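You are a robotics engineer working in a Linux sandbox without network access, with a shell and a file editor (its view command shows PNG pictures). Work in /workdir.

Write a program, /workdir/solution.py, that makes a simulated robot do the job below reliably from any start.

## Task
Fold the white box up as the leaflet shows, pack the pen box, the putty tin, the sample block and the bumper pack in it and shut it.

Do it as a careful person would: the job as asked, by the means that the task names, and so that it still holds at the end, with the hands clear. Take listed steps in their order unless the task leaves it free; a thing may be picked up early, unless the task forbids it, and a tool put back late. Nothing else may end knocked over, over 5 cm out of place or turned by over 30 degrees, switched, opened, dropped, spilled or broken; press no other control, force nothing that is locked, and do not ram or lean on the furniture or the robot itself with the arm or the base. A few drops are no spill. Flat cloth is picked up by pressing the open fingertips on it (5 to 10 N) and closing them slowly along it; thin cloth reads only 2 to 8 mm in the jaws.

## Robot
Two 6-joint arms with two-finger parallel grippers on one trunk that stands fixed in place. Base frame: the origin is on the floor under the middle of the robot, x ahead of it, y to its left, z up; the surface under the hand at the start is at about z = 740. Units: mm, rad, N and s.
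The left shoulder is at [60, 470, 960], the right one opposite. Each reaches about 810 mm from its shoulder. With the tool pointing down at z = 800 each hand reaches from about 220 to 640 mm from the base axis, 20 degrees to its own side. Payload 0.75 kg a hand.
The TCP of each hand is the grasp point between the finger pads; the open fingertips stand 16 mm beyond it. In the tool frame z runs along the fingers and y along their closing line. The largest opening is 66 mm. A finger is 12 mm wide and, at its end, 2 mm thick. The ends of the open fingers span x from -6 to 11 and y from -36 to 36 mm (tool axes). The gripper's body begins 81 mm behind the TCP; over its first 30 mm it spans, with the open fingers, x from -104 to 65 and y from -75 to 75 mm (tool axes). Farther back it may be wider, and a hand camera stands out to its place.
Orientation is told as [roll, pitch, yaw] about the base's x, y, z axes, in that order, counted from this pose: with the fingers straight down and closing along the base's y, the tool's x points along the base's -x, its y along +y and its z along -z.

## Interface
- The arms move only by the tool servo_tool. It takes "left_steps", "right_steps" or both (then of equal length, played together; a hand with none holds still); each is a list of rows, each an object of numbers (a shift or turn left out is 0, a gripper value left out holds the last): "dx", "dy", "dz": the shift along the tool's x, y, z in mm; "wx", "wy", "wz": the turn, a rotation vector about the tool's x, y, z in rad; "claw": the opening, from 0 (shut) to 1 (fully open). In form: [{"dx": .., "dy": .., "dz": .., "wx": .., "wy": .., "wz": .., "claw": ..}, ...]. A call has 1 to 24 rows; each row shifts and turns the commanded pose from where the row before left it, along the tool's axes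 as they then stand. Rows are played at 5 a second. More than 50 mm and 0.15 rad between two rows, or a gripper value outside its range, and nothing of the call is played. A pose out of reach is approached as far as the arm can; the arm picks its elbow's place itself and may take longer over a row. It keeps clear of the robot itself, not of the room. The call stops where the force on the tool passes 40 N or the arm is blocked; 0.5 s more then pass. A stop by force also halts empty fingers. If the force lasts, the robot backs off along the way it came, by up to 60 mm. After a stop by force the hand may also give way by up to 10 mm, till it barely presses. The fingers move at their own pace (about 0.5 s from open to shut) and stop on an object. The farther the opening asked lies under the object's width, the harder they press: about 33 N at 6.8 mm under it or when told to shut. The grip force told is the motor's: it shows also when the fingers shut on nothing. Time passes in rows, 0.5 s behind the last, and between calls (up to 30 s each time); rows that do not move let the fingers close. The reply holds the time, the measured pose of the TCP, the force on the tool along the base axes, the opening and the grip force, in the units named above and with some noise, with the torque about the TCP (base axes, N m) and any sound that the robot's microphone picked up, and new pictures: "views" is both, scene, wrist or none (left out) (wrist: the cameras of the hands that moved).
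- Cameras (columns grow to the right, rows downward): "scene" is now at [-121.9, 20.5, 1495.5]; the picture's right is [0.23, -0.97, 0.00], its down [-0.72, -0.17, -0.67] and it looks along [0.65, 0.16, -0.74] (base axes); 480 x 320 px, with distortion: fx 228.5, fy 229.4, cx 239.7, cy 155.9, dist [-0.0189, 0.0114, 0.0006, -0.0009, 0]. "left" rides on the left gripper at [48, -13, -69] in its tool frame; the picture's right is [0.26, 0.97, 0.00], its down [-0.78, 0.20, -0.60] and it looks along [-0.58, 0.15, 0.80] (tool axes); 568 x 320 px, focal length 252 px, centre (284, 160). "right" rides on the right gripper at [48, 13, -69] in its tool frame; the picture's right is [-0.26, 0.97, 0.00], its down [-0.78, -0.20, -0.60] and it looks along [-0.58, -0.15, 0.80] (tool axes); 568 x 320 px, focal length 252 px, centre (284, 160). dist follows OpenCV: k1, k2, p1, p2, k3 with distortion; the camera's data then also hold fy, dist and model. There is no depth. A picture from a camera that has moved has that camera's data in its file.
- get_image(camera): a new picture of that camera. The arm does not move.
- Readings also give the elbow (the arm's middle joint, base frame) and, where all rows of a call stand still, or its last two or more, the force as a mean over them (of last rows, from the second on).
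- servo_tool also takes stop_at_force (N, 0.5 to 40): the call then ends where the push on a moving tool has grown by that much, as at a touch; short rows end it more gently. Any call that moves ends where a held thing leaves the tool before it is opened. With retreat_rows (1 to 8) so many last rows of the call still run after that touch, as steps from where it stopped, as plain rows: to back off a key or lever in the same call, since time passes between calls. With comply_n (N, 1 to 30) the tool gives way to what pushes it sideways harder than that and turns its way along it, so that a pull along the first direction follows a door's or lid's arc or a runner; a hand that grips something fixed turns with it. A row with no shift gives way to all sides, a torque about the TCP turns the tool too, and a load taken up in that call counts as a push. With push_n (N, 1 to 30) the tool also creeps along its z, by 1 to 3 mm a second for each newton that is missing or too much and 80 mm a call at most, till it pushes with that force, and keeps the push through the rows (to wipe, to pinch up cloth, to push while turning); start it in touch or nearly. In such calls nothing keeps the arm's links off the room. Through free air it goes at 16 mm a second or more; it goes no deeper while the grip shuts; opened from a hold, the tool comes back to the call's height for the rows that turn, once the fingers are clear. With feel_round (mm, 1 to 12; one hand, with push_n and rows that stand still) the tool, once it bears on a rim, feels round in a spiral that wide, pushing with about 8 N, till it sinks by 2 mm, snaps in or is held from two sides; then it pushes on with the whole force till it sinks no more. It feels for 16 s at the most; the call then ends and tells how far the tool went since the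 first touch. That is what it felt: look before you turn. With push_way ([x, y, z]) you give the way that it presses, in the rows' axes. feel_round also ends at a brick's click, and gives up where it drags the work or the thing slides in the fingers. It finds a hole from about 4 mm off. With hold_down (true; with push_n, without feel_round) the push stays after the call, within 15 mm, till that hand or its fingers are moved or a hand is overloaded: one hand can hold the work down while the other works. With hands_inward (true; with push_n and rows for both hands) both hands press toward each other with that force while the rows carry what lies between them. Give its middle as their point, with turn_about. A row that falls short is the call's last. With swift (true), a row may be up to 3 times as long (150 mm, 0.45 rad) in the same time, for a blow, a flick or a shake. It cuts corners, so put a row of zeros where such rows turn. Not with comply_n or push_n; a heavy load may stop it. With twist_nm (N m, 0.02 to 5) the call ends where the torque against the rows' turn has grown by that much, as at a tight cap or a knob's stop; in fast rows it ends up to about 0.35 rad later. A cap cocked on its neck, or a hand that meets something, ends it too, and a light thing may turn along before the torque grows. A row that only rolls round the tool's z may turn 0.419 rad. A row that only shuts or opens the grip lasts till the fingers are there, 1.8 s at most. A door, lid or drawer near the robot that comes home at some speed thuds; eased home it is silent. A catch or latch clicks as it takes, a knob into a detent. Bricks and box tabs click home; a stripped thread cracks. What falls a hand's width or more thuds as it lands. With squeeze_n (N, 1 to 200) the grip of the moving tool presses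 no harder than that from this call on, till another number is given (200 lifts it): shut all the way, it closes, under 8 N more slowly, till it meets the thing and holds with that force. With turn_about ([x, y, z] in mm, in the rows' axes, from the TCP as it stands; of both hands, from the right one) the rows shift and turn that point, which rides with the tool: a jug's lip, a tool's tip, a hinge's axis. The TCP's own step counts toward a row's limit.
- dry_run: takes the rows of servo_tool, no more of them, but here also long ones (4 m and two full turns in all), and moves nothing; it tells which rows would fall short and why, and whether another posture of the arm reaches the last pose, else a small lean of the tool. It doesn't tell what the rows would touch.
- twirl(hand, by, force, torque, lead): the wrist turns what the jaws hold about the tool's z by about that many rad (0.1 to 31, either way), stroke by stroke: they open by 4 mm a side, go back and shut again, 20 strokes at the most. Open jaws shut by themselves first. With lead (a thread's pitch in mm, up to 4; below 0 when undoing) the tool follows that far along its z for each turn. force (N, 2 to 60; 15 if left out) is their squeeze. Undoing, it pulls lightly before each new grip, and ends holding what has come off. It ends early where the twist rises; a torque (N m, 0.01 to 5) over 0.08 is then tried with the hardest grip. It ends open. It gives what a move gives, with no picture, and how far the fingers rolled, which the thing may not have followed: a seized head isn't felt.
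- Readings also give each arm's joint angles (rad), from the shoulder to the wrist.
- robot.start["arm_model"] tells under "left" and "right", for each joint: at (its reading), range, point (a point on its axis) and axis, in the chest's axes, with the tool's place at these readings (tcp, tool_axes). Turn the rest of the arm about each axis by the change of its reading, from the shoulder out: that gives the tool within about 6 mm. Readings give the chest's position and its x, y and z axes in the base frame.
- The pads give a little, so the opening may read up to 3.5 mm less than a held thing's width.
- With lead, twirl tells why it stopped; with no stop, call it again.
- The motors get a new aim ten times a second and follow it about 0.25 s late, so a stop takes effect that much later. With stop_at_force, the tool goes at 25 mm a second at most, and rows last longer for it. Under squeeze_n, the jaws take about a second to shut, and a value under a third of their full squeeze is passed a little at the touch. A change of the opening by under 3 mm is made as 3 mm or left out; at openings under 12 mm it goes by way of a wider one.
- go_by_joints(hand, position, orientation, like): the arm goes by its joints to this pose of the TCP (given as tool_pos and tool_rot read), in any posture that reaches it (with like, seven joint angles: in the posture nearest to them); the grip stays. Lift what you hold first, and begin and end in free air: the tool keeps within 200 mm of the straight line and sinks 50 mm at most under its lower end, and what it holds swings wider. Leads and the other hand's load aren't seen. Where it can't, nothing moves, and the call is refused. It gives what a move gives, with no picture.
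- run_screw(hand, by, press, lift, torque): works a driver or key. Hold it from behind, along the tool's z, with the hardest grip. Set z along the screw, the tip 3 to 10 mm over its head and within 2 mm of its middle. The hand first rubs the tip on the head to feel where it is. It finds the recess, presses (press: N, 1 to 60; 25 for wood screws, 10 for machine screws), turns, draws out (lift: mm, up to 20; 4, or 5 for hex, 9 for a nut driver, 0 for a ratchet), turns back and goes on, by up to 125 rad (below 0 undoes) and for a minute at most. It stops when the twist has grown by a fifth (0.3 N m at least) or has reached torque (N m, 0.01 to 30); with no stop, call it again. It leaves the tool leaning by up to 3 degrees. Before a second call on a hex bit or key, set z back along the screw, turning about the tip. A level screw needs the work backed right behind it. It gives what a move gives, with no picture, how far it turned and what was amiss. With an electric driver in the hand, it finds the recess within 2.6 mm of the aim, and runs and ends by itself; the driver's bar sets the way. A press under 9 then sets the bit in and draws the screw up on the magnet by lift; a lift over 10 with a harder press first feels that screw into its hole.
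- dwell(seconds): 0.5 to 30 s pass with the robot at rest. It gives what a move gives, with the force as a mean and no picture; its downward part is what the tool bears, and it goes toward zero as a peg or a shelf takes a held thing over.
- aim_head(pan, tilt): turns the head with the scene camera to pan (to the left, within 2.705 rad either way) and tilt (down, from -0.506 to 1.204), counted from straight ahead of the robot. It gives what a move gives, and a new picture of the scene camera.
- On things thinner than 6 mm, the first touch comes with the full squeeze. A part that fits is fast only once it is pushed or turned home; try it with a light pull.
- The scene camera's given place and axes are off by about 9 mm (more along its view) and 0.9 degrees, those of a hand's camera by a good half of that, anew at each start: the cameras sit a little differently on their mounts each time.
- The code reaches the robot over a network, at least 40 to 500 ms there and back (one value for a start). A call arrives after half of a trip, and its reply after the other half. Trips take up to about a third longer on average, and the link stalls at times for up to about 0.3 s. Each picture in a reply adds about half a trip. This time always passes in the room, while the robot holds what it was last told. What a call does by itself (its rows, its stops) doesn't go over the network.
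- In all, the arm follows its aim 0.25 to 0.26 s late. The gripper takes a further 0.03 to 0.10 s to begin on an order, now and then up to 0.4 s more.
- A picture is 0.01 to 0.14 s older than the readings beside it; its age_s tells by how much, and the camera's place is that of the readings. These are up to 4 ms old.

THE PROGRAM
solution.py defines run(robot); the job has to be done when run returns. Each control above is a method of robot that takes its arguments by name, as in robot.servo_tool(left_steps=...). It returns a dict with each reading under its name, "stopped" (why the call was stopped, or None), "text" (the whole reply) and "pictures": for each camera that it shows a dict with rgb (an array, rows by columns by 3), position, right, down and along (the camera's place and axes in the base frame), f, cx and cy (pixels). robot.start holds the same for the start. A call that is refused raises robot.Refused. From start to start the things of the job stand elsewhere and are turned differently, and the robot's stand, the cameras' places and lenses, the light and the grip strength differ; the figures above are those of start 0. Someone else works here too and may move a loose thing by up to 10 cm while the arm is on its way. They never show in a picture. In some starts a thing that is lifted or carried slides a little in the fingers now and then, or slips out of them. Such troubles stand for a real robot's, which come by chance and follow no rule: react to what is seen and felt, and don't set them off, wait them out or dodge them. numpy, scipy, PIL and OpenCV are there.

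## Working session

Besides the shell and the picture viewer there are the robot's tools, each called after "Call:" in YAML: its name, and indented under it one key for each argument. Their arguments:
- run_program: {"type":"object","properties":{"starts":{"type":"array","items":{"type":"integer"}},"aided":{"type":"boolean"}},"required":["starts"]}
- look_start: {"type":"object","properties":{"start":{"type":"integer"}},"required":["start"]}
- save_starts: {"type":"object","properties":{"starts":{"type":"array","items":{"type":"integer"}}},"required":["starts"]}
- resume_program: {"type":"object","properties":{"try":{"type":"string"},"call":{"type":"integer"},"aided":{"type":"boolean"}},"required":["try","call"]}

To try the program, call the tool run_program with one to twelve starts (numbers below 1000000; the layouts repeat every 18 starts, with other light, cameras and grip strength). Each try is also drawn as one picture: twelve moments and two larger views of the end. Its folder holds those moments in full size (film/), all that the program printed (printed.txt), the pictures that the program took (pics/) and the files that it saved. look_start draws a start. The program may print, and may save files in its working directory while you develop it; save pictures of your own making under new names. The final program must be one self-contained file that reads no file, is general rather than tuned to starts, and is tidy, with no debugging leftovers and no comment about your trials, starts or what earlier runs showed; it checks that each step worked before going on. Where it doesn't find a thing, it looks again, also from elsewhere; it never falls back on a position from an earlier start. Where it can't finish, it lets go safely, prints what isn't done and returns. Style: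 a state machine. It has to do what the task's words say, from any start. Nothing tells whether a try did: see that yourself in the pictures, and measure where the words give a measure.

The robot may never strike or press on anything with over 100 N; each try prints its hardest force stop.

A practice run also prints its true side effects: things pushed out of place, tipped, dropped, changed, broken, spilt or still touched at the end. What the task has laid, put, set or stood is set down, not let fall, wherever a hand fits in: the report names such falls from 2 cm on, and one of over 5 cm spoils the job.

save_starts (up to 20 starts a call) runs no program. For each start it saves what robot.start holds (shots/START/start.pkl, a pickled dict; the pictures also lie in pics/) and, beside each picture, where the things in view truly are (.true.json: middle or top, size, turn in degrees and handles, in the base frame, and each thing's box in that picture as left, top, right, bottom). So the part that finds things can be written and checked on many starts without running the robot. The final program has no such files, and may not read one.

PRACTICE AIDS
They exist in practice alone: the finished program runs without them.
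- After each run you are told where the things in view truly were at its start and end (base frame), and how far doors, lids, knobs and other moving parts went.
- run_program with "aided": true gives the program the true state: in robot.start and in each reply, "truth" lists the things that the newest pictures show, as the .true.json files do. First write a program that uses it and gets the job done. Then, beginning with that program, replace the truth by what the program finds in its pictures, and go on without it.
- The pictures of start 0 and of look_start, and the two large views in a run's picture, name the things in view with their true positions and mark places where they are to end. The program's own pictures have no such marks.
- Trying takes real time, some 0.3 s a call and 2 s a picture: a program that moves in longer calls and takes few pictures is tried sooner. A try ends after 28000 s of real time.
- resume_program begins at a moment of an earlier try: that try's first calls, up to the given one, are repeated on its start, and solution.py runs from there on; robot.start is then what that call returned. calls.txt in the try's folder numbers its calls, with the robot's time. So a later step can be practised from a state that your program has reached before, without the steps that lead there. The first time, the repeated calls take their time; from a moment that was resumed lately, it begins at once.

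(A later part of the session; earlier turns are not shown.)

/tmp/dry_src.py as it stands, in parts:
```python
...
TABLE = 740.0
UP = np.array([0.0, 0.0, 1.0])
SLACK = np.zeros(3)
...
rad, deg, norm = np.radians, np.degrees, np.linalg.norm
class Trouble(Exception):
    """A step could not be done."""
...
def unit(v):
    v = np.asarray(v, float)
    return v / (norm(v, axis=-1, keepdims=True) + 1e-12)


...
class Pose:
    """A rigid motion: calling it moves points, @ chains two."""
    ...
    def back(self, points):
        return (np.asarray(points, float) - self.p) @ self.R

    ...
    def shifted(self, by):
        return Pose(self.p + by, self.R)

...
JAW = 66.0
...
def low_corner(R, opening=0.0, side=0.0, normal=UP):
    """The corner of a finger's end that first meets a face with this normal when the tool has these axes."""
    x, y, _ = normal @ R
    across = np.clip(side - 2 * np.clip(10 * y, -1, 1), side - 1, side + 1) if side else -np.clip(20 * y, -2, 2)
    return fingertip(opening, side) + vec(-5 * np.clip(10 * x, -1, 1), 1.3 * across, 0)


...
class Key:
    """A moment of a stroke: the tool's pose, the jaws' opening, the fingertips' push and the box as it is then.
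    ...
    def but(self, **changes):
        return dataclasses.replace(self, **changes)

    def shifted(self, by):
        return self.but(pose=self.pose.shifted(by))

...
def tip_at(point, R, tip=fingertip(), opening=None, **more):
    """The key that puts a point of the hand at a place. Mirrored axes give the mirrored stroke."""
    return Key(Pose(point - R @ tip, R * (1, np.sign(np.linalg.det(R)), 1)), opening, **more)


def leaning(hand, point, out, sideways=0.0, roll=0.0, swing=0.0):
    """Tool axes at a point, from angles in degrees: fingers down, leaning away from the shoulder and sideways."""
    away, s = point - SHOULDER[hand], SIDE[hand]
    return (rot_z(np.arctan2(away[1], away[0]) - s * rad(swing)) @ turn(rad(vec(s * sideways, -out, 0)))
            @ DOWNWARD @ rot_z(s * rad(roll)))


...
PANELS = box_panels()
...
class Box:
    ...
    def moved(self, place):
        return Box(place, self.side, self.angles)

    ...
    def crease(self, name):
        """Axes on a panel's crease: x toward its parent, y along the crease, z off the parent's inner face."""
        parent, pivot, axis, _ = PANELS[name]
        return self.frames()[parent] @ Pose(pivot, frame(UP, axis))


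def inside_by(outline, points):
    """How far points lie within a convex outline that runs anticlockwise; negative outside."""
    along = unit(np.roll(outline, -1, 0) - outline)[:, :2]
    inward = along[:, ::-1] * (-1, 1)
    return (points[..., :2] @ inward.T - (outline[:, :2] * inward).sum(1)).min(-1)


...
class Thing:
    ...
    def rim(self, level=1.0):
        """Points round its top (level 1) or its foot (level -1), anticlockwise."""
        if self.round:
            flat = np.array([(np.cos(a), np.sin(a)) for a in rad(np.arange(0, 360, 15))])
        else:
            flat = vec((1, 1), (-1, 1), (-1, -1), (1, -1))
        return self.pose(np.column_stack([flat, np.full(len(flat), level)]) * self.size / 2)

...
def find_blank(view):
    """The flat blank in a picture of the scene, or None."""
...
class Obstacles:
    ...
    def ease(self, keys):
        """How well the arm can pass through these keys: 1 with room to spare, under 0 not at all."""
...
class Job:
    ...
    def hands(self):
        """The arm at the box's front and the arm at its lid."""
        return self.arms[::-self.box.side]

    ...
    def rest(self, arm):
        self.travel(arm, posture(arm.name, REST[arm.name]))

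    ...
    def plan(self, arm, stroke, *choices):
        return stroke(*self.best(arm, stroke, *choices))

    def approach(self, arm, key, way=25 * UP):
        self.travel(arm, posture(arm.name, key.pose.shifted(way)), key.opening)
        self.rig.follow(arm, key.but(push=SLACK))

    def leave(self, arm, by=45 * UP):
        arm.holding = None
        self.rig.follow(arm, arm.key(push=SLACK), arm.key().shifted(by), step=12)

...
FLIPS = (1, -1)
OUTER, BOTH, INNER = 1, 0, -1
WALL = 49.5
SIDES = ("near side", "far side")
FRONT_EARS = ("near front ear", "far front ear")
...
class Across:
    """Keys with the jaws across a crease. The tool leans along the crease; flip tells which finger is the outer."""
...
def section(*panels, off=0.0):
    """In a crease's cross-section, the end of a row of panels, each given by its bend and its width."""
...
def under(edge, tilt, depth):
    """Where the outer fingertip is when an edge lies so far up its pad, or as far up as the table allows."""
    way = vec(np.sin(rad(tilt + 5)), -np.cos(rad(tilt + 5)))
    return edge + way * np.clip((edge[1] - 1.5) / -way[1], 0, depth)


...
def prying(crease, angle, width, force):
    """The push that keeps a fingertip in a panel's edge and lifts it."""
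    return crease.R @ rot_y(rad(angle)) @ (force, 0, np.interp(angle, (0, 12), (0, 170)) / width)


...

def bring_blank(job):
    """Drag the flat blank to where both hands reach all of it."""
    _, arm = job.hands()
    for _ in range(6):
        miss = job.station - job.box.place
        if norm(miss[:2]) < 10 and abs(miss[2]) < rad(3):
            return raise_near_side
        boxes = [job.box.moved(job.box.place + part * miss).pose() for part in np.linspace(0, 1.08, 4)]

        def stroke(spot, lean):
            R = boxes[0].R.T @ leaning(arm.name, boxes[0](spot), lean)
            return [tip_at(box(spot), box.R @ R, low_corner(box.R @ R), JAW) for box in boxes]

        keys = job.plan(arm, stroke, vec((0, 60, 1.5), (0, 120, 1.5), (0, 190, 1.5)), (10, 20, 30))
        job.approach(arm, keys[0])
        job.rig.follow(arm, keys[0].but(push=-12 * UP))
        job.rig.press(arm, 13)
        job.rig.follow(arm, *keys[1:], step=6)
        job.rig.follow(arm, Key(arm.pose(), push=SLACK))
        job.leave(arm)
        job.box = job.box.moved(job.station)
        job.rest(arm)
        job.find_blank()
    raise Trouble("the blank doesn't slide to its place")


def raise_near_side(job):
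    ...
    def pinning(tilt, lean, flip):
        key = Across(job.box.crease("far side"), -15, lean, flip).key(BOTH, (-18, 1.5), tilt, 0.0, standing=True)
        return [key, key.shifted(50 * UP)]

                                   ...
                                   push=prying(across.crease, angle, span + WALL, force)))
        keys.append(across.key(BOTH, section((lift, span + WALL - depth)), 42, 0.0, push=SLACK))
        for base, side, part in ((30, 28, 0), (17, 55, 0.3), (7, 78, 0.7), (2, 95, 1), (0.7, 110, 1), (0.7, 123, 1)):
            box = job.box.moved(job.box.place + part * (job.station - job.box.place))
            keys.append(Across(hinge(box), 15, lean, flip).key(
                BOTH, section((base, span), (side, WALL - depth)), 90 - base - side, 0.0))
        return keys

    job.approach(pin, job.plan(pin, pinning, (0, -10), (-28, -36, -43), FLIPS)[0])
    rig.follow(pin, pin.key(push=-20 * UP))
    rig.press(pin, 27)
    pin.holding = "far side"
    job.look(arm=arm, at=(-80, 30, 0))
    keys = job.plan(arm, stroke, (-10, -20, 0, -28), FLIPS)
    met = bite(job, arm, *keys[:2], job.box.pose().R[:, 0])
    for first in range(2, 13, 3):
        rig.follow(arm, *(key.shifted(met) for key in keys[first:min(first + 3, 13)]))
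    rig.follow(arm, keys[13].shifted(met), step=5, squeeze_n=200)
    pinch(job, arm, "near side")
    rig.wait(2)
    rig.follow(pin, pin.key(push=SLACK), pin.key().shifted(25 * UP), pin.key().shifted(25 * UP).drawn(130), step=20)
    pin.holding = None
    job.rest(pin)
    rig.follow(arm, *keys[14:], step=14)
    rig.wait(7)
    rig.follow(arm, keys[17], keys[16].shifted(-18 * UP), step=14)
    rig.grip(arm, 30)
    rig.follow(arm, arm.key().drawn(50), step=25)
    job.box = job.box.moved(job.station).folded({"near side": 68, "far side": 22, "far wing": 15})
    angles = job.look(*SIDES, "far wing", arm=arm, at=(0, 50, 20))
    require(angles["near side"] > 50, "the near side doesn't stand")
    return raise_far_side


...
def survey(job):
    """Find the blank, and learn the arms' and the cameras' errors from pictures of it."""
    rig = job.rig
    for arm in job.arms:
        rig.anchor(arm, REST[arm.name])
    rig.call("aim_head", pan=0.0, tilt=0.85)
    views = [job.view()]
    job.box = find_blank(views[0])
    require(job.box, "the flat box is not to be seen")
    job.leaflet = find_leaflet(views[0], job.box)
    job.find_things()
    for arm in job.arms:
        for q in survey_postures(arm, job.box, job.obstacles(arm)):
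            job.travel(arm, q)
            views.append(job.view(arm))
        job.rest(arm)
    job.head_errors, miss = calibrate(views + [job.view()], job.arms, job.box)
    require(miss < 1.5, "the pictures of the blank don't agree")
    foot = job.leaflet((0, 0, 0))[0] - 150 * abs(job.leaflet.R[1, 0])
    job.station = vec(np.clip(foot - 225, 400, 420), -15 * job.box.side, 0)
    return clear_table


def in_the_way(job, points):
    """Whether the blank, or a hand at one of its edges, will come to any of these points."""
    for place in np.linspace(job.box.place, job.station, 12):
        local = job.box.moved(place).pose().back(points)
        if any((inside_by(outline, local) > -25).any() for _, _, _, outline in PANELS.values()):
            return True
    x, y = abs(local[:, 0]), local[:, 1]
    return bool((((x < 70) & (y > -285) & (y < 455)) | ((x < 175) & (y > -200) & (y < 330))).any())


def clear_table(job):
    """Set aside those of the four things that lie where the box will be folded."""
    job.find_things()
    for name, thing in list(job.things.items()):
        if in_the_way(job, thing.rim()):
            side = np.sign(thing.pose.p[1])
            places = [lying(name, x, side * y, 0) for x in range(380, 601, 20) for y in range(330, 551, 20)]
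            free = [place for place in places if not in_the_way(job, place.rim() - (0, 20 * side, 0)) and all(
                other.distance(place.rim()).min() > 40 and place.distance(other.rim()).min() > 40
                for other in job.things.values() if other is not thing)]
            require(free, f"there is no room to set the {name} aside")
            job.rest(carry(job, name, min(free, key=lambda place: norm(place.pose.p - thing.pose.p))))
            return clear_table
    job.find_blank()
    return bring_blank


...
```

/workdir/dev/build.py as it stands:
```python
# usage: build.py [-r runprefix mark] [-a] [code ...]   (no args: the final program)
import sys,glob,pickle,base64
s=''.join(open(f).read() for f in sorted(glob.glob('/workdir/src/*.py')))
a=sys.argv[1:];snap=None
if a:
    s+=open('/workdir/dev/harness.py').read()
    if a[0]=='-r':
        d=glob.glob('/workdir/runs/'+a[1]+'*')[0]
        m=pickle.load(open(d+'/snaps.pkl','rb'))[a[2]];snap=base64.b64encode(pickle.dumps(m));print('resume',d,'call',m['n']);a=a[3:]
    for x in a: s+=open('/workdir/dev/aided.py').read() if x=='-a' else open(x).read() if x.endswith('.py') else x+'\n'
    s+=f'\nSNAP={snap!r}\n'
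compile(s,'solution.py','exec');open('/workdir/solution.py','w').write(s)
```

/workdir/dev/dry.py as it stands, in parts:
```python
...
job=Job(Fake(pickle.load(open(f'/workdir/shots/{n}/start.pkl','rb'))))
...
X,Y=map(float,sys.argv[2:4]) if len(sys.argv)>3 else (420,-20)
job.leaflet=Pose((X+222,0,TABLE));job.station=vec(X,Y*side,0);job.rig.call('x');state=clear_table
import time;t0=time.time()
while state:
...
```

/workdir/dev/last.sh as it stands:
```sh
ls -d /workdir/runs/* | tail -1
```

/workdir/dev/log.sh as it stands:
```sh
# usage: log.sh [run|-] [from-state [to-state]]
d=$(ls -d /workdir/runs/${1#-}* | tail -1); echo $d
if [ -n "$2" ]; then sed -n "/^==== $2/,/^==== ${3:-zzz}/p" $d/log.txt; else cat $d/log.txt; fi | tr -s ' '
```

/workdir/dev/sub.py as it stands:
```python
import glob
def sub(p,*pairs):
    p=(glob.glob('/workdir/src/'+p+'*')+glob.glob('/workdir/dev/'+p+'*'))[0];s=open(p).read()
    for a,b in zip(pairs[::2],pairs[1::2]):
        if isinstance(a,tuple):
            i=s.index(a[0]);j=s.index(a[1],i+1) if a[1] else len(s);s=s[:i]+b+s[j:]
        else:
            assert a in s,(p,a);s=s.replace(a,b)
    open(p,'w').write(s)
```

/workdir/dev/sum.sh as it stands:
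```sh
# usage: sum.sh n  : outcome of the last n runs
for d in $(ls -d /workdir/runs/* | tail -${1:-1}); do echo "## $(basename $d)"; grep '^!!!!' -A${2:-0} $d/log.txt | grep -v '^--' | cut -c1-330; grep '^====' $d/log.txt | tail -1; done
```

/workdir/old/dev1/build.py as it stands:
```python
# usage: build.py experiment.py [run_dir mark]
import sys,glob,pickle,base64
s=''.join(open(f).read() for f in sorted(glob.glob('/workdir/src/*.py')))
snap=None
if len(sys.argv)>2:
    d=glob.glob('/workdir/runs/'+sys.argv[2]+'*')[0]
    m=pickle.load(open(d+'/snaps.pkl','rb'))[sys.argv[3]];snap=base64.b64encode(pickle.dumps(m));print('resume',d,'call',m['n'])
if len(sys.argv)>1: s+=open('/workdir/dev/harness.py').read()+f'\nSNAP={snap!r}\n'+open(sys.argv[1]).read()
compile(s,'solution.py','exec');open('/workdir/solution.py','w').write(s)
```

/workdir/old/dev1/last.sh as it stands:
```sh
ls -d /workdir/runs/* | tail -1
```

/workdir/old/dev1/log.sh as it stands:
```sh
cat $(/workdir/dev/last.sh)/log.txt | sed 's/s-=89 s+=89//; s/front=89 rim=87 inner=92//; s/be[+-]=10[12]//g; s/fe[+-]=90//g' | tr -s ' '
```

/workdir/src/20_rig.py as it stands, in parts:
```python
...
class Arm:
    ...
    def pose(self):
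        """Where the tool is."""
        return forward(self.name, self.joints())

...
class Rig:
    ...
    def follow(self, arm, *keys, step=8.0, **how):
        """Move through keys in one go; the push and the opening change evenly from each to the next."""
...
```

Call:
run_program:
  starts: [3,1]
  aided: true

```text
start 3: the program ran to its end; ended at 250 s after 116 calls; force stops 0; side effects: none; picture: runs/090_start3/film.png
truly, at the start (base frame, mm): white box middle [463.0, -21.0, 741.0], turned 3.0 degrees; pen box middle [423.0, 545.0, 750.0], turned 126.0 degrees; white box inside top [463.0, -20.0, 743.0], turned 3.0 degrees; putty tin middle [298.0, 387.0, 750.0], turned 30.0 degrees; sample block middle [692.0, -318.0, 749.0], turned 151.0 degrees; bumper pack middle [443.0, -331.0, 750.0], turned -142.0 degrees; white box left front ear middle [354.0, -150.0, 741.0], turned to -0.0 degrees (shut 90.0, open 0.0); white box left side middle [347.0, -28.0, 741.0], turned to 0.0 degrees (shut 90.0, open 0.0); white box front wall middle [470.0, -142.0, 741.0], turned to -0.0 degrees (shut 90.0, open 0.0); white box wall top middle [471.0, -170.0, 741.0], turned to -0.0 degrees (shut 90.0, open 0.0); white box inner wall middle [473.0, -198.0, 741.0], turned to 0.0 degrees (shut 90.0, open 0.0); white box left lid wing middle [343.0, 213.0, 741.0], turned to 0.0 degrees (shut 90.0, open 0.0); white box left back ear middle [340.0, 93.0, 741.0], turned to 0.0 degrees (shut 90.0, open 0.0); white box lid middle [449.0, 216.0, 741.0], turned to 0.0 degrees (shut 90.0, open 0.0); white box back wall middle [456.0, 100.0, 741.0], turned to -0.0 degrees (shut 90.0, open 0.0); white box right front ear middle [586.0, -137.0,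 741.0], turned to -0.0 degrees (shut 90.0, open 0.0)
truly, at the end (base frame, mm): white box middle [435.0, -10.0, 742.0], turned 2.0 degrees; pen box middle [423.0, 545.0, 750.0], turned 126.0 degrees; white box inside top [435.0, -8.0, 743.0], turned 2.0 degrees; putty tin middle [298.0, 387.0, 750.0], turned 30.0 degrees; sample block middle [692.0, -318.0, 749.0], turned 151.0 degrees; bumper pack middle [444.0, -352.0, 750.0], turned 180.0 degrees; white box lid flap middle [426.0, 339.0, 741.0], turned to 0.0 degrees (shut 90.0, open 0.0); white box left lid wing middle [323.0, 228.0, 742.0], turned to 0.0 degrees (shut 90.0, open 0.0); white box lid middle [429.0, 227.0, 741.0], turned to 0.0 degrees (shut 90.0, open 0.0); white box inner wall middle [440.0, -187.0, 742.0], turned to 0.0 degrees (shut 90.0, open 0.0); white box right lid wing middle [535.0, 233.0, 742.0], turned to 0.0 degrees (shut 90.0, open 0.0); white box left front ear middle [323.0, -136.0, 742.0], turned to 0.0 degrees (shut 90.0, open 0.0); white box wall top middle [440.0, -159.0, 742.0], turned to 0.0 degrees (shut 90.0, open 0.0)
truly, parts that move: white box left front ear turns from 90 (shut) to 0 (open) degrees: -0 at the start, -0 to -0 on the way, 0 at the end; white box left side turns from 90 (shut) to 0 (open) degrees: 0 at the start, 0 to 0 on the way, 0 at the end; white box front wall turns from 90 (shut) to 0 (open) degrees: -0 at the start, -0 to -0 on the way, 0 at the end; white box wall top turns from 90 (shut) to 0 (open) degrees: -0 at the start, -0 to -0 on the way, 0 at the end; white box inner wall turns from 90 (shut) to 0 (open) degrees: 0 at the start, 0 to 0 on the way, 0 at the end; white box left lid wing turns from 90 (shut) to 0 (open) degrees: 0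 at the start, 0 to 0 on the way, 0 at the end; white box left back ear turns from 90 (shut) to 0 (open) degrees: 0 at the start, 0 to 0 on the way, 0 at the end; white box lid turns from 90 (shut) to 0 (open) degrees: 0 at the start, 0 to 0 on the way, 0 at the end

start 1: the program ran to its end; ended at 319 s after 140 calls; force stops 0; side effects: none; picture: runs/090_start1/film.png
truly, at the start (base frame, mm): white box middle [420.0, 46.0, 741.0], turned -162.0 degrees; pen box middle [524.0, 368.0, 750.0], turned 130.0 degrees; white box inside top [421.0, 45.0, 743.0], turned -162.0 degrees; putty tin middle [338.0, 470.0, 750.0], turned -164.0 degrees; sample block middle [397.0, -369.0, 749.0], turned 94.0 degrees; bumper pack middle [302.0, -355.0, 750.0], turned 57.0 degrees; white box right back ear middle [346.0, -104.0, 741.0], turned to 0.0 degrees (shut 90.0, open 0.0); white box inner wall middle [367.0, 215.0, 741.0], turned to 0.0 degrees (shut 90.0, open 0.0); white box wall top middle [375.0, 188.0, 741.0], turned to -0.0 degrees (shut 90.0, open 0.0); white box front wall middle [384.0, 162.0, 741.0], turned to -0.0 degrees (shut 90.0, open 0.0); white box right lid wing middle [391.0, -215.0, 741.0], turned to 0.0 degrees (shut 90.0, open 0.0); white box right front ear middle [273.0, 128.0, 741.0], turned to -0.0 degrees (shut 90.0, open 0.0); white box back wall middle [457.0, -69.0, 741.0], turned to -0.0 degrees (shut 90.0, open 0.0); white box right side middle [309.0, 11.0, 741.0], turned to 0.0 degrees (shut 90.0, open 0.0); white box left front ear middle [494.0, 198.0, 741.0], turned to -0.0 degrees (shut 90.0, open 0.0); white box lid middle [492.0, -180.0, 741.0], turned to 0.0 degrees (shut 90.0, open 0.0)
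truly, at the end (base frame, mm): white box middle [406.0, 16.0, 742.0], turned -167.0 degrees; pen box middle [524.0, 368.0, 750.0], turned 130.0 degrees; white box inside top [407.0, 15.0, 743.0], turned -167.0 degrees; putty tin middle [338.0, 470.0, 750.0], turned -164.0 degrees; sample block middle [542.0, -426.0, 749.0], turned -180.0 degrees; bumper pack middle [389.0, -489.0, 750.0], turned 0.0 degrees; white box lid flap middle [484.0, -324.0, 741.0], turned to 0.0 degrees (shut 90.0, open 0.0); white box right lid wing middle [356.0, -242.0, 742.0], turned to 0.0 degrees (shut 90.0, open 0.0); white box inner wall middle [367.0, 188.0, 742.0], turned to -0.0 degrees (shut 90.0, open 0.0); white box lid middle [459.0, -215.0, 741.0], turned to 0.0 degrees (shut 90.0, open 0.0); white box wall top middle [373.0, 162.0, 742.0], turned to -0.0 degrees (shut 90.0, open 0.0); white box right back ear middle [320.0, -127.0, 742.0], turned to 0.0 degrees (shut 90.0, open 0.0); white box front wall middle [379.0, 135.0, 742.0], turned to 0.0 degrees (shut 90.0, open 0.0)
truly, parts that move: white box right back ear turns from 90 (shut) to 0 (open) degrees: 0 at the start, 0 to 0 on the way, 0 at the end; white box inner wall turns from 90 (shut) to 0 (open) degrees: 0 at the start, 0 to 0 on the way, -0 at the end; white box wall top turns from 90 (shut) to 0 (open) degrees: -0 at the start, -0 to -0 on the way, -0 at the end; white box front wall turns from 90 (shut) to 0 (open) degrees: -0 at the start, -0 to -0 on the way, 0 at the end; white box right lid wing turns from 90 (shut) to 0 (open) degrees: 0 at the start, 0 to 0 on the way, 0 at the end; white box right front ear turns from 90 (shut) to 0 (open) degrees: -0 at the start, -0 to -0 on the way, 0 at the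 end; white box back wall turns from 90 (shut) to 0 (open) degrees: -0 at the start, -0 to -0 on the way, -0 at the end; white box right side turns from 90 (shut) to 0 (open) degrees: 0 at the start, 0 to 0 on the way, 0 at the end
```

```bash
cd /workdir; dev/sum.sh 2 8; dev/log.sh 090 clear_table | cut -c1-140
```

```text
## 090_start1
!!!! bring_blank 137 Trouble("the blank doesn't slide to its place") ['bring_blank:1210'] B=(406,16,y-167,t0)
==== bring_blank call 88 t 194 B=(420,46,y-162,t0)
## 090_start3
!!!! bring_blank 113 Trouble("the blank doesn't slide to its place") ['bring_blank:1210'] B=(435,-10,y2,t0)
==== bring_blank call 63 t 135 B=(463,-21,y3,t0)
/workdir/runs/090_start3
==== clear_table call 42 t 97 B=(463,-21,y3,t0)
 44 L2 -135,510,241 e-4,2,-2 F-1,0,-2 o66 g0 
 45 R9 -96,-319,116 e-1,0,-1 F1,-1,3 o66 g0 
 best r plan_carry.stroke (0, 20, 0, -1, 180) 1.0
 47 R14 -36,-309,56 e0,-1,0 F-4,-2,1 o66 g0 
 49 R7 -35,-309,6 e2,0,1 F1,0,1 o66 g0 
 50 R4 -36,-309,4 e0,0,-2 F2,0,4 o39 g8 bum=(444,-333,750,y-142,t0)
 52 R6 -36,-308,65 e0,1,-1 F-1,0,-3 o39 g8 bum=(444,-332,811,y-142,t0)
 53 R8 -37,-329,85 e1,-1,0 F4,1,-2 o39 g9 bum=(444,-354,831,y179,t1)
 54 R9 -39,-330,17 e-2,-2,0 F0,0,1 o39 g8 bum=(442,-355,763,y180,t0)
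 55 R3 -37,-327,7 e-1,0,0 F-5,-2,1 o39 g9 bum=(445,-352,753,y180,t0)
 56 R1 -37,-327,4 e-1,0,-3 P0,0,-7 F3,0,7 o39 g8 bum=(444,-352,750,y180,t0)
 57 R4 -39,-328,1 e-3,0,-5 P0,0,-7 F1,0,2 o48 g0 
 58 R8 -36,-327,80 e0,1,-1 F-1,0,-2 o48 g0 
 59 R11 -189,-450,242 e0,0,0 F3,0,2 o66 g0 
==== clear_table+ call 60 t 132 B=(463,-21,y3,t0)
==== bring_blank call 63 t 135 B=(463,-21,y3,t0)
 best l bring_blank.stroke (array([ 0. , 60. , 1.5]), 10) 1.0
 64 L22 1,55,26 e-2,-1,-1 F-4,5,1 o66 g0 
 65 L4 0,55,2 e-3,-1,-1 F-1,2,2 o66 g0 
 66 L2 0,55,2 e-3,-1,0 P0,0,-12 F1,-1,14 o66 g0 
 67 L9 -27,69,2 e7,6,0 P0,0,-12 F6,-4,6 o66 g0 B=(438,-10,y2,t0)
 68 L2 -25,69,3 e1,0,1 F-1,0,-1 o66 g0 
 69 L5 -26,70,47 e1,1,0 F0,0,-2 o66 g0 
 70 L21 -124,496,242 e0,1,-1 F3,-1,0 o66 g0 
 best l bring_blank.stroke (array([ 0. , 60. , 1.5]), 10) 1.0
 72 L22 0,55,28 e-3,-1,0 F-4,5,1 o66 g0 
 73 L4 1,55,2 e-2,-1,0 F-2,1,4 o66 g0 
 74 L2 1,56,1 e-2,-1,-1 P0,0,-12 F0,1,15 o66 g0 
 75 L3 0,55,2 e8,5,0 P0,0,-12 F6,-3,7 o66 g0 B=(437,-10,y2,t0)
 76 L2 1,56,3 e1,0,1 F-1,0,-2 o66 g0 
 77 L5 1,56,47 e1,1,0 F-1,0,-3 o66 g0 
 78 L21 -125,495,242 e-1,0,-1 F3,-1,1 o66 g0 
 best l bring_blank.stroke (array([ 0. , 60. , 1.5]), 10) 1.0
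 80 L22 2,56,26 e-1,-1,-1 F-3,4,1 o66 g0 
 81 L4 1,56,2 e-2,0,0 F-2,2,2 o66 g0 
 82 L2 2,56,2 e-2,0,-1 P0,0,-12 F2,-1,16 o66 g0 
 83 L1 2,56,2 e-1,0,0 P0,0,-9 F0,0,13 o66 g0 
 84 L3 0,55,3 e7,5,0 P0,0,-9 F5,-4,4 o66 g0 B=(436,-10,y2,t0)
 85 L2 2,54,4 e2,0,1 F-1,1,-1 o66 g0 B=(435,-10,y2,t0)
 86 L5 1,55,48 e1,0,0 F-1,0,-2 o66 g0 
 87 L21 -125,495,241 e-1,0,-2 F2,-1,1 o66 g0 
 best l bring_blank.stroke (array([ 0. , 60. , 1.5]), 10) 1.0
 89 L22 2,55,28 e-1,-1,1 F-4,5,1 o66 g0 
 90 L4 3,55,4 e0,-1,1 F1,-1,2 o66 g0 
 91 L2 2,55,3 e-1,-1,0 P0,0,-12 F2,1,16 o66 g0 B=(435,-9,y2,t0)
 92 L1 3,55,3 e0,-1,0 P0,0,-8 F1,-1,12 o66 g0 
 93 L3 3,54,2 e7,4,0 P0,0,-8 F3,0,12 o65 g0 
 94 L2 4,53,4 e1,-1,1 F1,-1,-1 o66 g0 
 95 L5 5,55,47 e2,1,-1 F0,1,-2 o66 g0 
 96 L21 -124,495,241 e0,0,-2 F2,0,1 o66 g0 
 best l bring_blank.stroke (array([ 0. , 60. , 1.5]), 10) 1.0
 98 L22 2,54,28 e-1,-3,1 F-3,5,1 o66 g0 
 99 L4 1,53,3 e-2,-3,0 F1,0,2 o66 g0 
 100 L2 1,53,2 e-2,-3,0 P0,0,-12 F1,-2,15 o66 g0 
 101 L3 1,53,2 e6,4,-1 P0,0,-12 F-2,4,13 o66 g0 
 102 L2 3,51,3 e2,-1,1 F0,1,-2 o66 g0 B=(435,-10,y2,t0)
 103 L5 3,54,47 e2,1,0 F0,0,-3 o66 g0 
 104 L22 -125,494,240 e-1,-1,-2 F3,0,1 o66 g0 
 best l bring_blank.stroke (array([ 0. , 60. , 1.5]), 10) 1.0
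 106 L22 2,55,28 e-1,-1,0 F-4,4,1 o66 g0 
 107 L4 2,54,2 e-1,-2,0 F-1,1,3 o66 g0 
 108 L2 3,54,2 e-1,-2,0 P0,0,-12 F1,-2,15 o66 g0 B=(436,-10,y2,t0)
 109 L3 3,53,2 e8,4,0 P0,0,-12 F3,-1,12 o66 g0 
 110 L2 7,51,6 e4,-2,4 F0,-1,-2 o66 g0 B=(435,-10,y2,t0)
 111 L5 6,53,48 e4,-1,1 F0,-2,-2 o66 g0 
 112 L21 -125,496,240 e-1,1,-3 F3,-1,1 o66 g0 
!!!! bring_blank 113 Trouble("the blank doesn't slide to its place") ['bring_blank:1210'] B=(435,-10,y2,t0)
```

```bash
cd /workdir/dev; python3 - <<'E'
from sub import sub
sub('70_',('def bring_blank(','    job.approach(pin,'),'''def pinning(box, tilt, lean, flip):
    """The keys that set the shut fingers on the flat far side."""
    key = Across(box.crease("far side"), -15, lean, flip).key(BOTH, (-18, 1.5), tilt, 0.0, standing=True, box=box)
    return [key, key.shifted(50 * UP)]


def tipping(box, lean, flip):
    """The keys that pry the blank's near edge up about the far side's crease, slip under it and grip it."""
    across, width, lift = Across(box.crease("near side") @ Pose((SPAN, 0, 0)), 15, lean, flip), SPAN + WALL, 44.0
    keys = [across.key(OUTER, (-width - gap, -1.2), 8, standing=True, box=box) for gap in (8, 0)]
    for angle in lift * np.linspace(0, 1, 12)[1:] ** 1.5:
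        tilt, depth, force = (np.interp(angle, (first, lift), values)
                              for first, values in ((12, (8, 40)), (22, (0, GRIP)), (18, (8, 1))))
        keys.append(across.key(OUTER, under(section((angle, width), off=-1.2), tilt, depth), tilt, standing=True,
                               push=prying(across.crease, angle, width, force), box=box))
    return keys + [across.key(BOTH, section((lift, width - GRIP)), 42, 0.0, push=SLACK, box=box)]


PINNING = (0, -10), (-28, -36, -43, -20), FLIPS
TIPPING = (-10, -20, 0, -28, 10), FLIPS


def first_place(job):
    """The nearest place to which the blank can be slid, without turning it, so that it can be pried up with ease."""
    pin, arm = (job.obstacles(arm) for arm in job.hands())
    shifts = sorted(itertools.product(range(-150, 181, 30), repeat=2), key=norm)
    for least, shift in itertools.product((0.7, 0.2), shifts):
        box = job.box.moved(job.box.place + (*shift, 0))
        if box.place[0] >= min(job.box.place[0], 400) and all(
                any(obstacles.ease(stroke(box, *option)) > least for option in itertools.product(*options))
                for obstacles, stroke, options in ((pin, pinning, PINNING), (arm, tipping, TIPPING))):
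            return box.place
    raise Trouble("there is no room to fold the box")


def bring_blank(job):
    """If the hands can't work on the blank where it lies, drag it with the fingertips."""
    rig, (_, arm) = job.rig, job.hands()
    for _ in range(5):
        shift = first_place(job) - job.box.place
        if not shift.any():
            return raise_near_side

        def stroke(y, lean):
            point = job.box.pose()((0, y, 1.5))
            R = leaning(arm.name, point, lean)
            return [tip_at(point + by, R, low_corner(R), JAW) for by in (SLACK, 1.1 * shift)]

        start, end = job.plan(arm, stroke, (60, 120, 190), (10, 20, 30))
        job.approach(arm, start)
        rig.follow(arm, start.but(push=-12 * UP))
        rig.follow(arm, start.but(push=6 * unit(shift) - 14 * UP), end, step=6)
        rig.follow(arm, Key(arm.pose(), push=SLACK))
        job.leave(arm)
        job.box = job.box.moved(job.box.place + shift)
        job.rest(arm)
        job.find_blank()
    raise Trouble("the blank doesn't slide")


def raise_near_side(job):
    """With the far side pinned, pry the blank up and grip its near side; turn that up and set the box in place."""
    rig, (pin, arm) = job.rig, job.hands()

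    def turning(lean, flip):
        stages = [(job.box, base, side) for base, side in ((30, 28), (17, 55), (7, 78), (2, 92))]
        stages += [(job.box.moved(job.station), base, side) for base, side in ((2, 92), (0.7, 108), (0.7, 123), (0.7, 75))]
        return [Across(box.crease("near side") @ Pose((SPAN, 0, 0)), 15, lean, flip).key(
            BOTH, section((base, SPAN), (side, WALL - GRIP)), 90 - base - side, 0.0, box=box) for box, base, side in stages]

''',('    job.approach(pin,','    rig.follow(pin, pin.key(push=-20'),'''    job.approach(pin, job.plan(pin, lambda *option: pinning(job.box, *option), *PINNING)[0])
''','''    keys = job.plan(arm, stroke, (-10, -20, 0, -28), FLIPS)
''','''    keys = job.plan(arm, lambda *option: tipping(job.box, *option) + turning(*option), *TIPPING)
''','rig.follow(arm, *keys[14:], step=14)','rig.follow(arm, *keys[14:-1], step=12)','rig.follow(arm, keys[17], keys[16].shifted(-18 * UP), step=14)','rig.follow(arm, keys[-4], keys[-1], step=14)')
sub('65_','WALL = 49.5\n','WALL, SPAN, GRIP = 49.5, 183.0, 18.0    # a wall\'s height, the base\'s width, how deep the jaws take a panel\n')
sub('75_',('def in_the_way(','def clear_table('),'''def in_the_way(job, first, points):
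    """Whether the blank, on its way by the first place to its station, or a hand at its edges comes to these points."""
    for place in [*np.linspace(job.box.place, first, 6), *np.linspace(first, job.station, 10)]:
        local = job.box.moved(place).pose().back(points)
        if any((inside_by(outline, local) > -25).any() for _, _, _, outline in PANELS.values()):
            return True
    x, y = abs(local[:, 0]), local[:, 1]
    pried = norm(job.box.moved(first).pose().back(points) - (-150, 15, 0), axis=1) < 65
    return bool((pried | ((x < 70) & (y > -285) & (y < 455)) | ((x < 175) & (y > -200) & (y < 330))).any())


''','in_the_way(job, thing.rim())','in_the_way(job, first, thing.rim())','in_the_way(job, place.rim()','in_the_way(job, first, place.rim()','''    job.find_things()
    for name, thing in list(''','''    job.find_blank()
    job.find_things()
    first = first_place(job)
    for name, thing in list(''','''    job.find_blank()
    return bring_blank''','''    return bring_blank''')
sub('dry',"import time;","print('shift',first_place(job)-job.box.place)\nimport time;","job.leaflet=Pose((X+222,0,TABLE))","job.leaflet=Pose((max(job.box.place[0]+205,625),0,TABLE))")
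E
cd ..; for n in 0 1 2 3 4 5 6 7 8 9 10 11 12 13 14 15 16 17; do echo "== $n $(python3 dev/dry.py $n 410 -15 2>&1 | grep -v 'roll_front.[pr]\|hold.stroke\|twist\|grip_wall' | tail -5 | tr '\n' ' ' | cut -c1-250)"; done
```

```text
== 0     try: o=_b(self,arm,stroke,*c)            ~~^^^^^^^^^^^^^^^^^^^^   File "/tmp/dry_src.py", line 954, in best     raise Trouble(f"the {arm.name} hand has no room") Trouble: the left hand has no room 
== 1 shift [0. 0. 0.]    r raise_near_side.<lambda> (-10, -1) 0.8    r plan_carry.stroke (-14, 42, 0, 1, 0) 0.34 done [943.0000000000016, 407] 5.798624277114868 
== 2 shift [-30.  30.   0.]    l raise_near_side.<lambda> (-28, -1) 0.42 done [923.8000000000017, 399] 5.264679431915283 
== 3 shift [-30.   0.   0.] done [966.600000000002, 416] 5.684171676635742 
== 4 shift [-30. -30.   0.]    r raise_near_side.<lambda> (-10, -36, 1) 0.88 done [970.6000000000021, 418] 5.9717113971710205 
== 5 shift [0. 0. 0.] done [931.0000000000019, 405] 5.345928907394409 
== 6 shift [0. 0. 0.]    l raise_near_side.<lambda> (-28, -1) 0.42 done [898.0000000000014, 389] 4.834313154220581 
== 7 shift [-30. -90.   0.] done [943.2000000000016, 411] 6.121747732162476 
== 8 shift [30.  0.  0.] done [948.8000000000018, 414] 6.235101699829102 
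== 9 shift [90.  0.  0.]    l raise_near_side.<lambda> (-28, -1) 0.31 done [934.2000000000016, 399] 6.147828817367554 
== 10 shift [-60.   0.   0.]    l plan_carry.stroke (7, 28, 180, -1, 0) 0.24 done [897.4000000000018, 384] 3.9149951934814453 
== 11 shift [-30. -30.   0.]    l raise_near_side.<lambda> (-20, -1) 0.65 done [920.2000000000016, 399] 5.220474720001221 
== 12 shift [120. -30.   0.]    l raise_near_side.<lambda> (-20, -1) 0.46 done [972.6000000000017, 426] 9.056113958358765 
== 13 shift [-60.   0.   0.] done [966.2000000000019, 415] 6.227125644683838 
== 14 shift [-60. -30.   0.] done [942.400000000002, 412] 5.854081869125366 
== 15 shift [-60. -60.   0.]    l raise_near_side.<lambda> (-20, -1) 0.87 done [928.6000000000017, 401] 5.538696050643921 
== 16 shift [  0. -60.   0.]    l raise_near_side.<lambda> (-28, -1) 0.42 done [981.4000000000019, 429] 7.132949352264404 
== 17 shift [-30. -30.   0.]    r raise_near_side.<lambda> (-10, -36, -1) 0.83    l raise_near_side.<lambda> (-20, -1) 0.58 done [991.2000000000019, 430] 6.723283767700195 
```

```bash
cd /workdir/dev; python3 - <<'E'
from sub import sub
sub('70_',('    def turning(lean','    job.approach(pin,'),'','''    rig, (pin, arm) = job.rig, job.hands()

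''','''    rig, (pin, arm) = job.rig, job.hands()
''','''def tipping(box, lean, flip):
    """The keys that pry the blank's near edge up about the far side's crease, slip under it and grip it."""
    across, width, lift = Across(box.crease("near side") @ Pose((SPAN, 0, 0)), 15, lean, flip), SPAN + WALL, 44.0
''','''def tipping(box, station, lean, flip):
    """The keys that pry the near edge up about the far crease, grip it, and turn the side up at the station."""
    def far_crease(box):
        return Across(box.crease("near side") @ Pose((SPAN, 0, 0)), 15, lean, flip)

    across, width, lift = far_crease(box), SPAN + WALL, 44.0
''',('    return keys + [across.key(BOTH, section((lift','PINNING ='),'''    keys.append(across.key(BOTH, section((lift, width - GRIP)), 42, 0.0, push=SLACK, box=box))
    for part, base, side in ((0.3, 32, 30), (0.6, 20, 58), (0.85, 9, 80), (1, 2, 94), (1, 0.7, 108), (1, 0.7, 123), (1, 0.7, 75)):
        moved = box.moved(box.place + part * (station - box.place))
        keys.append(far_crease(moved).key(BOTH, section((base, SPAN), (side, WALL - GRIP)), 90 - base - side, 0.0, box=moved))
    return keys


''','tipping(job.box, *option) + turning(*option)','tipping(job.box, job.station, *option)',
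('    shifts = sorted(','    raise Trouble("there is no room to fold'),'''    shifts = sorted(itertools.product(range(-150, 181, 30), repeat=2), key=norm)
    for least, shift in [(0.45, (0, 0)), *itertools.product((0.75, 0.2), shifts)]:
        box = job.box.moved(job.box.place + (*shift, 0))
        if (box.place[0] >= min(job.box.place[0], 400)
                and any(pin.ease(pinning(box, *option)) > least for option in itertools.product(*PINNING))
                and any(arm.ease(tipping(box, job.station, *option)) > least for option in itertools.product(*TIPPING))):
            return box.place
''')
sub('75_','400, 420)','405, 420)')
E
cd ..; for n in 0 2 6 9 12 16; do echo "== $n $(python3 dev/dry.py $n 405 -15 2>&1 | grep -v 'roll_front.[pr]\|hold.stroke\|twist\|grip_wall' | tail -5 | tr '\n' ' ' | cut -c1-250)"; done; python3 dev/build.py -a "DEV.stop='fold_front_ears'"
```

```text
== 0     try: o=_b(self,arm,stroke,*c)            ~~^^^^^^^^^^^^^^^^^^^^   File "/tmp/dry_src.py", line 954, in best     raise Trouble(f"the {arm.name} hand has no room") Trouble: the left hand has no room 
== 2 shift [-30.  60.   0.] done [923.4000000000016, 399] 6.759068012237549 
== 6 shift [0. 0. 0.] done [897.0000000000015, 389] 5.07754373550415 
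== 9 shift [90.  0.  0.]    l raise_near_side.<lambda> (-20, -1) 0.32 done [934.2000000000016, 399] 7.734509468078613 
== 12 shift [120. -30.   0.]    l raise_near_side.<lambda> (-20, -1) 0.6 done [972.0000000000017, 426] 11.716284990310669 
== 16 shift [  0. -60.   0.]    l raise_near_side.<lambda> (-28, -1) 0.39 done [980.600000000002, 429] 6.964823961257935 
```

Call:
run_program:
  starts: [3,1]
  aided: true

```text
start 3: the program ran to its end; ended at 195 s after 95 calls; force stops 0; side effects: kit box right side is still touched; picture: runs/091_start3/film.png
truly, at the start (base frame, mm): white box middle [463.0, -21.0, 741.0], turned 3.0 degrees; pen box middle [423.0, 545.0, 750.0], turned 126.0 degrees; white box inside top [463.0, -20.0, 743.0], turned 3.0 degrees; putty tin middle [298.0, 387.0, 750.0], turned 30.0 degrees; sample block middle [692.0, -318.0, 749.0], turned 151.0 degrees; bumper pack middle [443.0, -331.0, 750.0], turned -142.0 degrees; white box left front ear middle [354.0, -150.0, 741.0], turned to -0.0 degrees (shut 90.0, open 0.0); white box left side middle [347.0, -28.0, 741.0], turned to 0.0 degrees (shut 90.0, open 0.0); white box front wall middle [470.0, -142.0, 741.0], turned to -0.0 degrees (shut 90.0, open 0.0); white box wall top middle [471.0, -170.0, 741.0], turned to -0.0 degrees (shut 90.0, open 0.0); white box inner wall middle [473.0, -198.0, 741.0], turned to 0.0 degrees (shut 90.0, open 0.0); white box left lid wing middle [343.0, 213.0, 741.0], turned to 0.0 degrees (shut 90.0, open 0.0); white box left back ear middle [340.0, 93.0, 741.0], turned to 0.0 degrees (shut 90.0, open 0.0); white box lid middle [449.0, 216.0, 741.0], turned to 0.0 degrees (shut 90.0, open 0.0); white box back wall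 middle [456.0, 100.0, 741.0], turned to -0.0 degrees (shut 90.0, open 0.0); white box right front ear middle [586.0, -137.0, 741.0], turned to -0.0 degrees (shut 90.0, open 0.0)
truly, at the end (base frame, mm): white box middle [435.0, -23.0, 747.0], turned 4.0 degrees; putty tin middle [298.0, 387.0, 750.0], turned 30.0 degrees; sample block middle [692.0, -318.0, 749.0], turned 151.0 degrees; bumper pack middle [444.0, -352.0, 750.0], turned 180.0 degrees; white box right side middle [551.0, -15.0, 741.0], turned to 3.6 degrees (shut 90.0, open 0.0); white box right back ear middle [543.0, 105.0, 742.0], turned to 1.0 degrees (shut 90.0, open 0.0); white box right front ear middle [559.0, -137.0, 742.0], turned to 0.1 degrees (shut 90.0, open 0.0); white box left side middle [320.0, -31.0, 755.0], turned to 1.0 degrees (shut 90.0, open 0.0); white box back wall middle [427.0, 98.0, 748.0], turned to 0.7 degrees (shut 90.0, open 0.0); white box front wall middle [443.0, -144.0, 748.0], turned to 0.7 degrees (shut 90.0, open 0.0); white box left back ear middle [312.0, 90.0, 755.0], turned to -0.4 degrees (shut 90.0, open 0.0); white box wall top middle [445.0, -172.0, 748.0], turned to -0.0 degrees (shut 90.0, open 0.0); white box left front ear middle [328.0, -153.0, 755.0], turned to -0.5 degrees (shut 90.0, open 0.0); white box inner wall middle [447.0, -199.0, 748.0], turned to -0.0 degrees (shut 90.0, open 0.0); white box right lid wing middle [525.0, 224.0, 743.0], turned to 1.6 degrees (shut 90.0, open 0.0); white box lid middle [420.0, 214.0, 749.0], turned to 0.1 degrees (shut 90.0, open 0.0)
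truly, parts that move: white box left front ear turns from 90 (shut) to 0 (open) degrees: -0 at the start, -0.5 to -0 on the way, -0.5 at the end; white box left side turns from 90 (shut) to 0 (open) degrees: 0 at the start, 0 to 5.4 on the way, 1 at the end; white box front wall turns from 90 (shut) to 0 (open) degrees: -0 at the start, -0 to 3.1 on the way, 0.7 at the end; white box wall top turns from 90 (shut) to 0 (open) degrees: -0 at the start, -0 to -0 on the way, -0 at the end; white box inner wall turns from 90 (shut) to 0 (open) degrees: 0 at the start, 0 to 0 on the way, -0 at the end; white box left lid wing turns from 90 (shut) to 0 (open) degrees: 0 at the start, 0 to 0 on the way, 0 at the end; white box left back ear turns from 90 (shut) to 0 (open) degrees: 0 at the start, -0.4 to 0 on the way, -0.4 at the end; white box lid turns from 90 (shut) to 0 (open) degrees: 0 at the start, 0 to 0.1 on the way, 0.1 at the end

start 1: the program ran to its end; ended at 220 s after 107 calls; force stops 1, the hardest at 40 N; side effects: kit box left side is still touched; picture: runs/091_start1/film.png
truly, at the start (base frame, mm): white box middle [420.0, 46.0, 741.0], turned -162.0 degrees; pen box middle [524.0, 368.0, 750.0], turned 130.0 degrees; white box inside top [421.0, 45.0, 743.0], turned -162.0 degrees; putty tin middle [338.0, 470.0, 750.0], turned -164.0 degrees; sample block middle [397.0, -369.0, 749.0], turned 94.0 degrees; bumper pack middle [302.0, -355.0, 750.0], turned 57.0 degrees; white box right back ear middle [346.0, -104.0, 741.0], turned to 0.0 degrees (shut 90.0, open 0.0); white box inner wall middle [367.0, 215.0, 741.0], turned to 0.0 degrees (shut 90.0, open 0.0); white box wall top middle [375.0, 188.0, 741.0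], turned to -0.0 degrees (shut 90.0, open 0.0); white box front wall middle [384.0, 162.0, 741.0], turned to -0.0 degrees (shut 90.0, open 0.0); white box right lid wing middle [391.0, -215.0, 741.0], turned to 0.0 degrees (shut 90.0, open 0.0); white box right front ear middle [273.0, 128.0, 741.0], turned to -0.0 degrees (shut 90.0, open 0.0); white box back wall middle [457.0, -69.0, 741.0], turned to -0.0 degrees (shut 90.0, open 0.0); white box right side middle [309.0, 11.0, 741.0], turned to 0.0 degrees (shut 90.0, open 0.0); white box left front ear middle [494.0, 198.0, 741.0], turned to -0.0 degrees (shut 90.0, open 0.0); white box lid middle [492.0, -180.0, 741.0], turned to 0.0 degrees (shut 90.0, open 0.0)
truly, at the end (base frame, mm): white box middle [420.0, 47.0, 742.0], turned -163.0 degrees; pen box middle [524.0, 368.0, 750.0], turned 130.0 degrees; white box inside top [421.0, 45.0, 743.0], turned -163.0 degrees; putty tin middle [338.0, 470.0, 750.0], turned -164.0 degrees; sample block middle [384.0, -488.0, 749.0], turned -180.0 degrees; bumper pack middle [490.0, -487.0, 750.0], turned 0.0 degrees; white box left side middle [531.0, 82.0, 741.0], turned to -0.0 degrees (shut 90.0, open 0.0); white box right side middle [310.0, 12.0, 742.0], turned to 0.5 degrees (shut 90.0, open 0.0); white box left front ear middle [494.0, 198.0, 742.0], turned to 0.6 degrees (shut 90.0, open 0.0); white box right back ear middle [346.0, -103.0, 742.0], turned to 1.3 degrees (shut 90.0, open 0.0); white box back wall middle [457.0, -69.0, 741.0], turned to -0.0 degrees (shut 90.0, open 0.0); white box right front ear middle [273.0, 129.0, 742.0], turned to 1.1 degrees (shut 90.0, open 0.0); white box front wall middle [384.0, 162.0, 742.0], turned to 0.1 degrees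 (shut 90.0, open 0.0); white box wall top middle [376.0, 189.0, 742.0], turned to -0.0 degrees (shut 90.0, open 0.0); white box inner wall middle [367.0, 215.0, 742.0], turned to -0.0 degrees (shut 90.0, open 0.0); white box right lid wing middle [391.0, -215.0, 742.0], turned to -0.0 degrees (shut 90.0, open 0.0)
truly, parts that move: white box right back ear turns from 90 (shut) to 0 (open) degrees: 0 at the start, 0 to 1.3 on the way, 1.3 at the end; white box inner wall turns from 90 (shut) to 0 (open) degrees: 0 at the start, 0 to 0 on the way, -0 at the end; white box wall top turns from 90 (shut) to 0 (open) degrees: -0 at the start, -0 to -0 on the way, -0 at the end; white box front wall turns from 90 (shut) to 0 (open) degrees: -0 at the start, -0 to 0.8 on the way, 0.1 at the end; white box right lid wing turns from 90 (shut) to 0 (open) degrees: 0 at the start, 0 to 0 on the way, -0 at the end; white box right front ear turns from 90 (shut) to 0 (open) degrees: -0 at the start, -0 to 1.1 on the way, 1.1 at the end; white box back wall turns from 90 (shut) to 0 (open) degrees: -0 at the start, -0 to 1.8 on the way, -0 at the end; white box right side turns from 90 (shut) to 0 (open) degrees: 0 at the start, 0 to 2.1 on the way, 0.5 at the end
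```

```bash
cd /workdir; dev/sum.sh 2 8; dev/log.sh 091 bring_blank | cut -c1-140;  dev/log.sh 091_start1 raise_near | cut -c1-140
```

```text
## 091_start1
!!!! raise_near_side 104 Stopped('stopped in row 8 (left hand): the force on the tool passed its limit at 40 N (the readings are from after the stop); the commanded pose is now the measured one') ['raise_near_side:1265', 'follow:371', 'play:356'] B=(420,47,y-163,t0)
==== raise_near_side call 90 t 192 B=(420,46,y-162,t0)
## 091_start3
!!!! raise_near_side 92 Trouble('the near side is not in the jaws') ['raise_near_side:1267', 'pinch:1063', 'require:986'] fs=4 fw=2 B=(435,-23,y4,t4)
==== raise_near_side call 73 t 157 B=(435,-20,y3,t0)
/workdir/runs/091_start3
==== bring_blank call 64 t 135 B=(463,-21,y3,t0)
 best l bring_blank.stroke (60, 10) 1.0
 65 L22 2,55,27 e-1,-1,0 F-5,5,1 o66 g0 
 66 L4 1,55,3 e-2,-1,0 F-1,0,1 o66 g0 
 67 L2 0,56,1 e-3,-1,-1 P0,0,-12 F1,-2,13 o66 g0 
 68 L8 -35,57,2 e-5,-1,-1 P-6,0,-14 F8,-3,8 o66 g0 B=(436,-20,y3,t0)
 69 L3 -33,55,5 e2,-2,3 F-1,1,-1 o66 g0 B=(435,-20,y3,t0)
 70 L5 -34,57,46 e1,0,0 F0,0,-3 o66 g0 
 71 L22 -103,508,243 e0,0,0 F4,-1,0 o66 g0 
==== raise_near_side call 73 t 157 B=(435,-20,y3,t0)
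 best r raise_near_side.<lambda> (-10, -36, 1) 1.0
 74 R22 108,22,30 e-4,3,0 F-6,-4,1 o0 g20 
 75 R4 107,23,5 e-4,4,0 F-7,-4,2 o0 g20 
 76 R3 108,23,4 e-4,4,-1 P0,0,-20 F4,3,18 o0 g20 
 77 R1 108,23,4 e-4,4,-1 P0,0,-26 F4,3,24 o0 g19 
 78 R1 108,23,4 e-4,4,-1 P0,0,-29 F2,4,28 o0 g20 
 79 L15 -108,147,126 e-2,1,0 F-3,2,1 o66 g0 
 best l raise_near_side.<lambda> (-20, -1) 1.0
 83 L8 -116,11,24 e-2,0,-1 F-2,4,1 o66 g0 
 84 L3 -115,10,6 e-1,0,-1 F-1,4,1 o66 g0 
 85 L1 -115,11,5 e-1,0,0 P0,0,-7 F1,-1,12 o66 g0 
 86 L4 -107,11,5 e-1,1,0 P7,0,-3 F-11,5,6 o66 g0 
 87 L5 -107,12,28 e-1,1,-3 P8,0,0 F-9,-1,-3 o66 g0 ns=1 fs=6 front=1 back=2 B=(435,-20,y3,t5)
 88 L8 -97,11,77 e0,0,-2 P8,0,-2 F-6,-5,-1 o66 g0 ns=5 fs=16 fbe=1 front=2 back=5 B=(439,-20,y3,t16)
 89 L9 -79,10,132 e-8,-1,-3 P4,0,-2 F-6,-1,0 o66 g0 fs=29 front=3 back=9 B=(446,-20,y3,t29)
 90 L8 -36,13,175 e3,2,3 P1,0,0 F0,1,0 o66 g0 ns=1 fs=4 fw=2 front=1 back=1 B=(435,-23,y4,t4)
 91 L8 -64,16,149 e0,0,1 F0,0,2 o0 g20 
 92 L4 -64,16,149 e0,0,0 F1,-1,1 o0 g20 
!!!! raise_near_side 92 Trouble('the near side is not in the jaws') ['raise_near_side:1267', 'pinch:1063', 'require:986'] fs=4 fw=2 B=(435,-
/workdir/runs/091_start1
==== raise_near_side call 90 t 192 B=(420,46,y-162,t0)
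 best l raise_near_side.<lambda> (0, -28, 1) 1.0
 91 L21 110,21,30 e0,1,1 F-3,-4,1 o0 g25 
 92 L4 111,20,6 e2,1,3 F-2,-2,2 o0 g26 
 93 L3 111,20,4 e1,0,0 P0,0,-20 F5,4,19 o0 g26 
 94 L1 111,20,3 e1,0,-1 P0,0,-26 F3,3,28 o0 g26 
 95 R14 -145,127,125 e1,-2,-2 F-3,2,1 o66 g0 
 best r raise_near_side.<lambda> (-20, -1) 0.7
 99 R10 -114,10,24 e0,-1,0 F-4,3,2 o66 g0 
 100 R3 -114,10,7 e0,0,1 F-3,2,2 o66 g0 
 101 R1 -114,10,4 e0,0,-1 P0,0,-7 F2,1,14 o66 g0 
 102 R4 -107,10,6 e-1,0,1 P7,0,-3 F-12,5,5 o66 g0 
 103 R5 -104,10,31 e1,0,-1 P8,0,0 F-9,0,-2 o66 g1 fs=5 ns=2 front=1 back=2 B=(420,47,y-162,t5)
 104 R8 -88,14,81 e9,4,1 P8,0,-2 F-1,1,1 o66 g0 STOP stopped in row 8 (left hand): the force on the tool passed its limit at 40 N (the rea f
!!!! raise_near_side 104 Stopped('stopped in row 8 (left hand): the force on the tool passed its limit at 40 N (the readings are from after 
```

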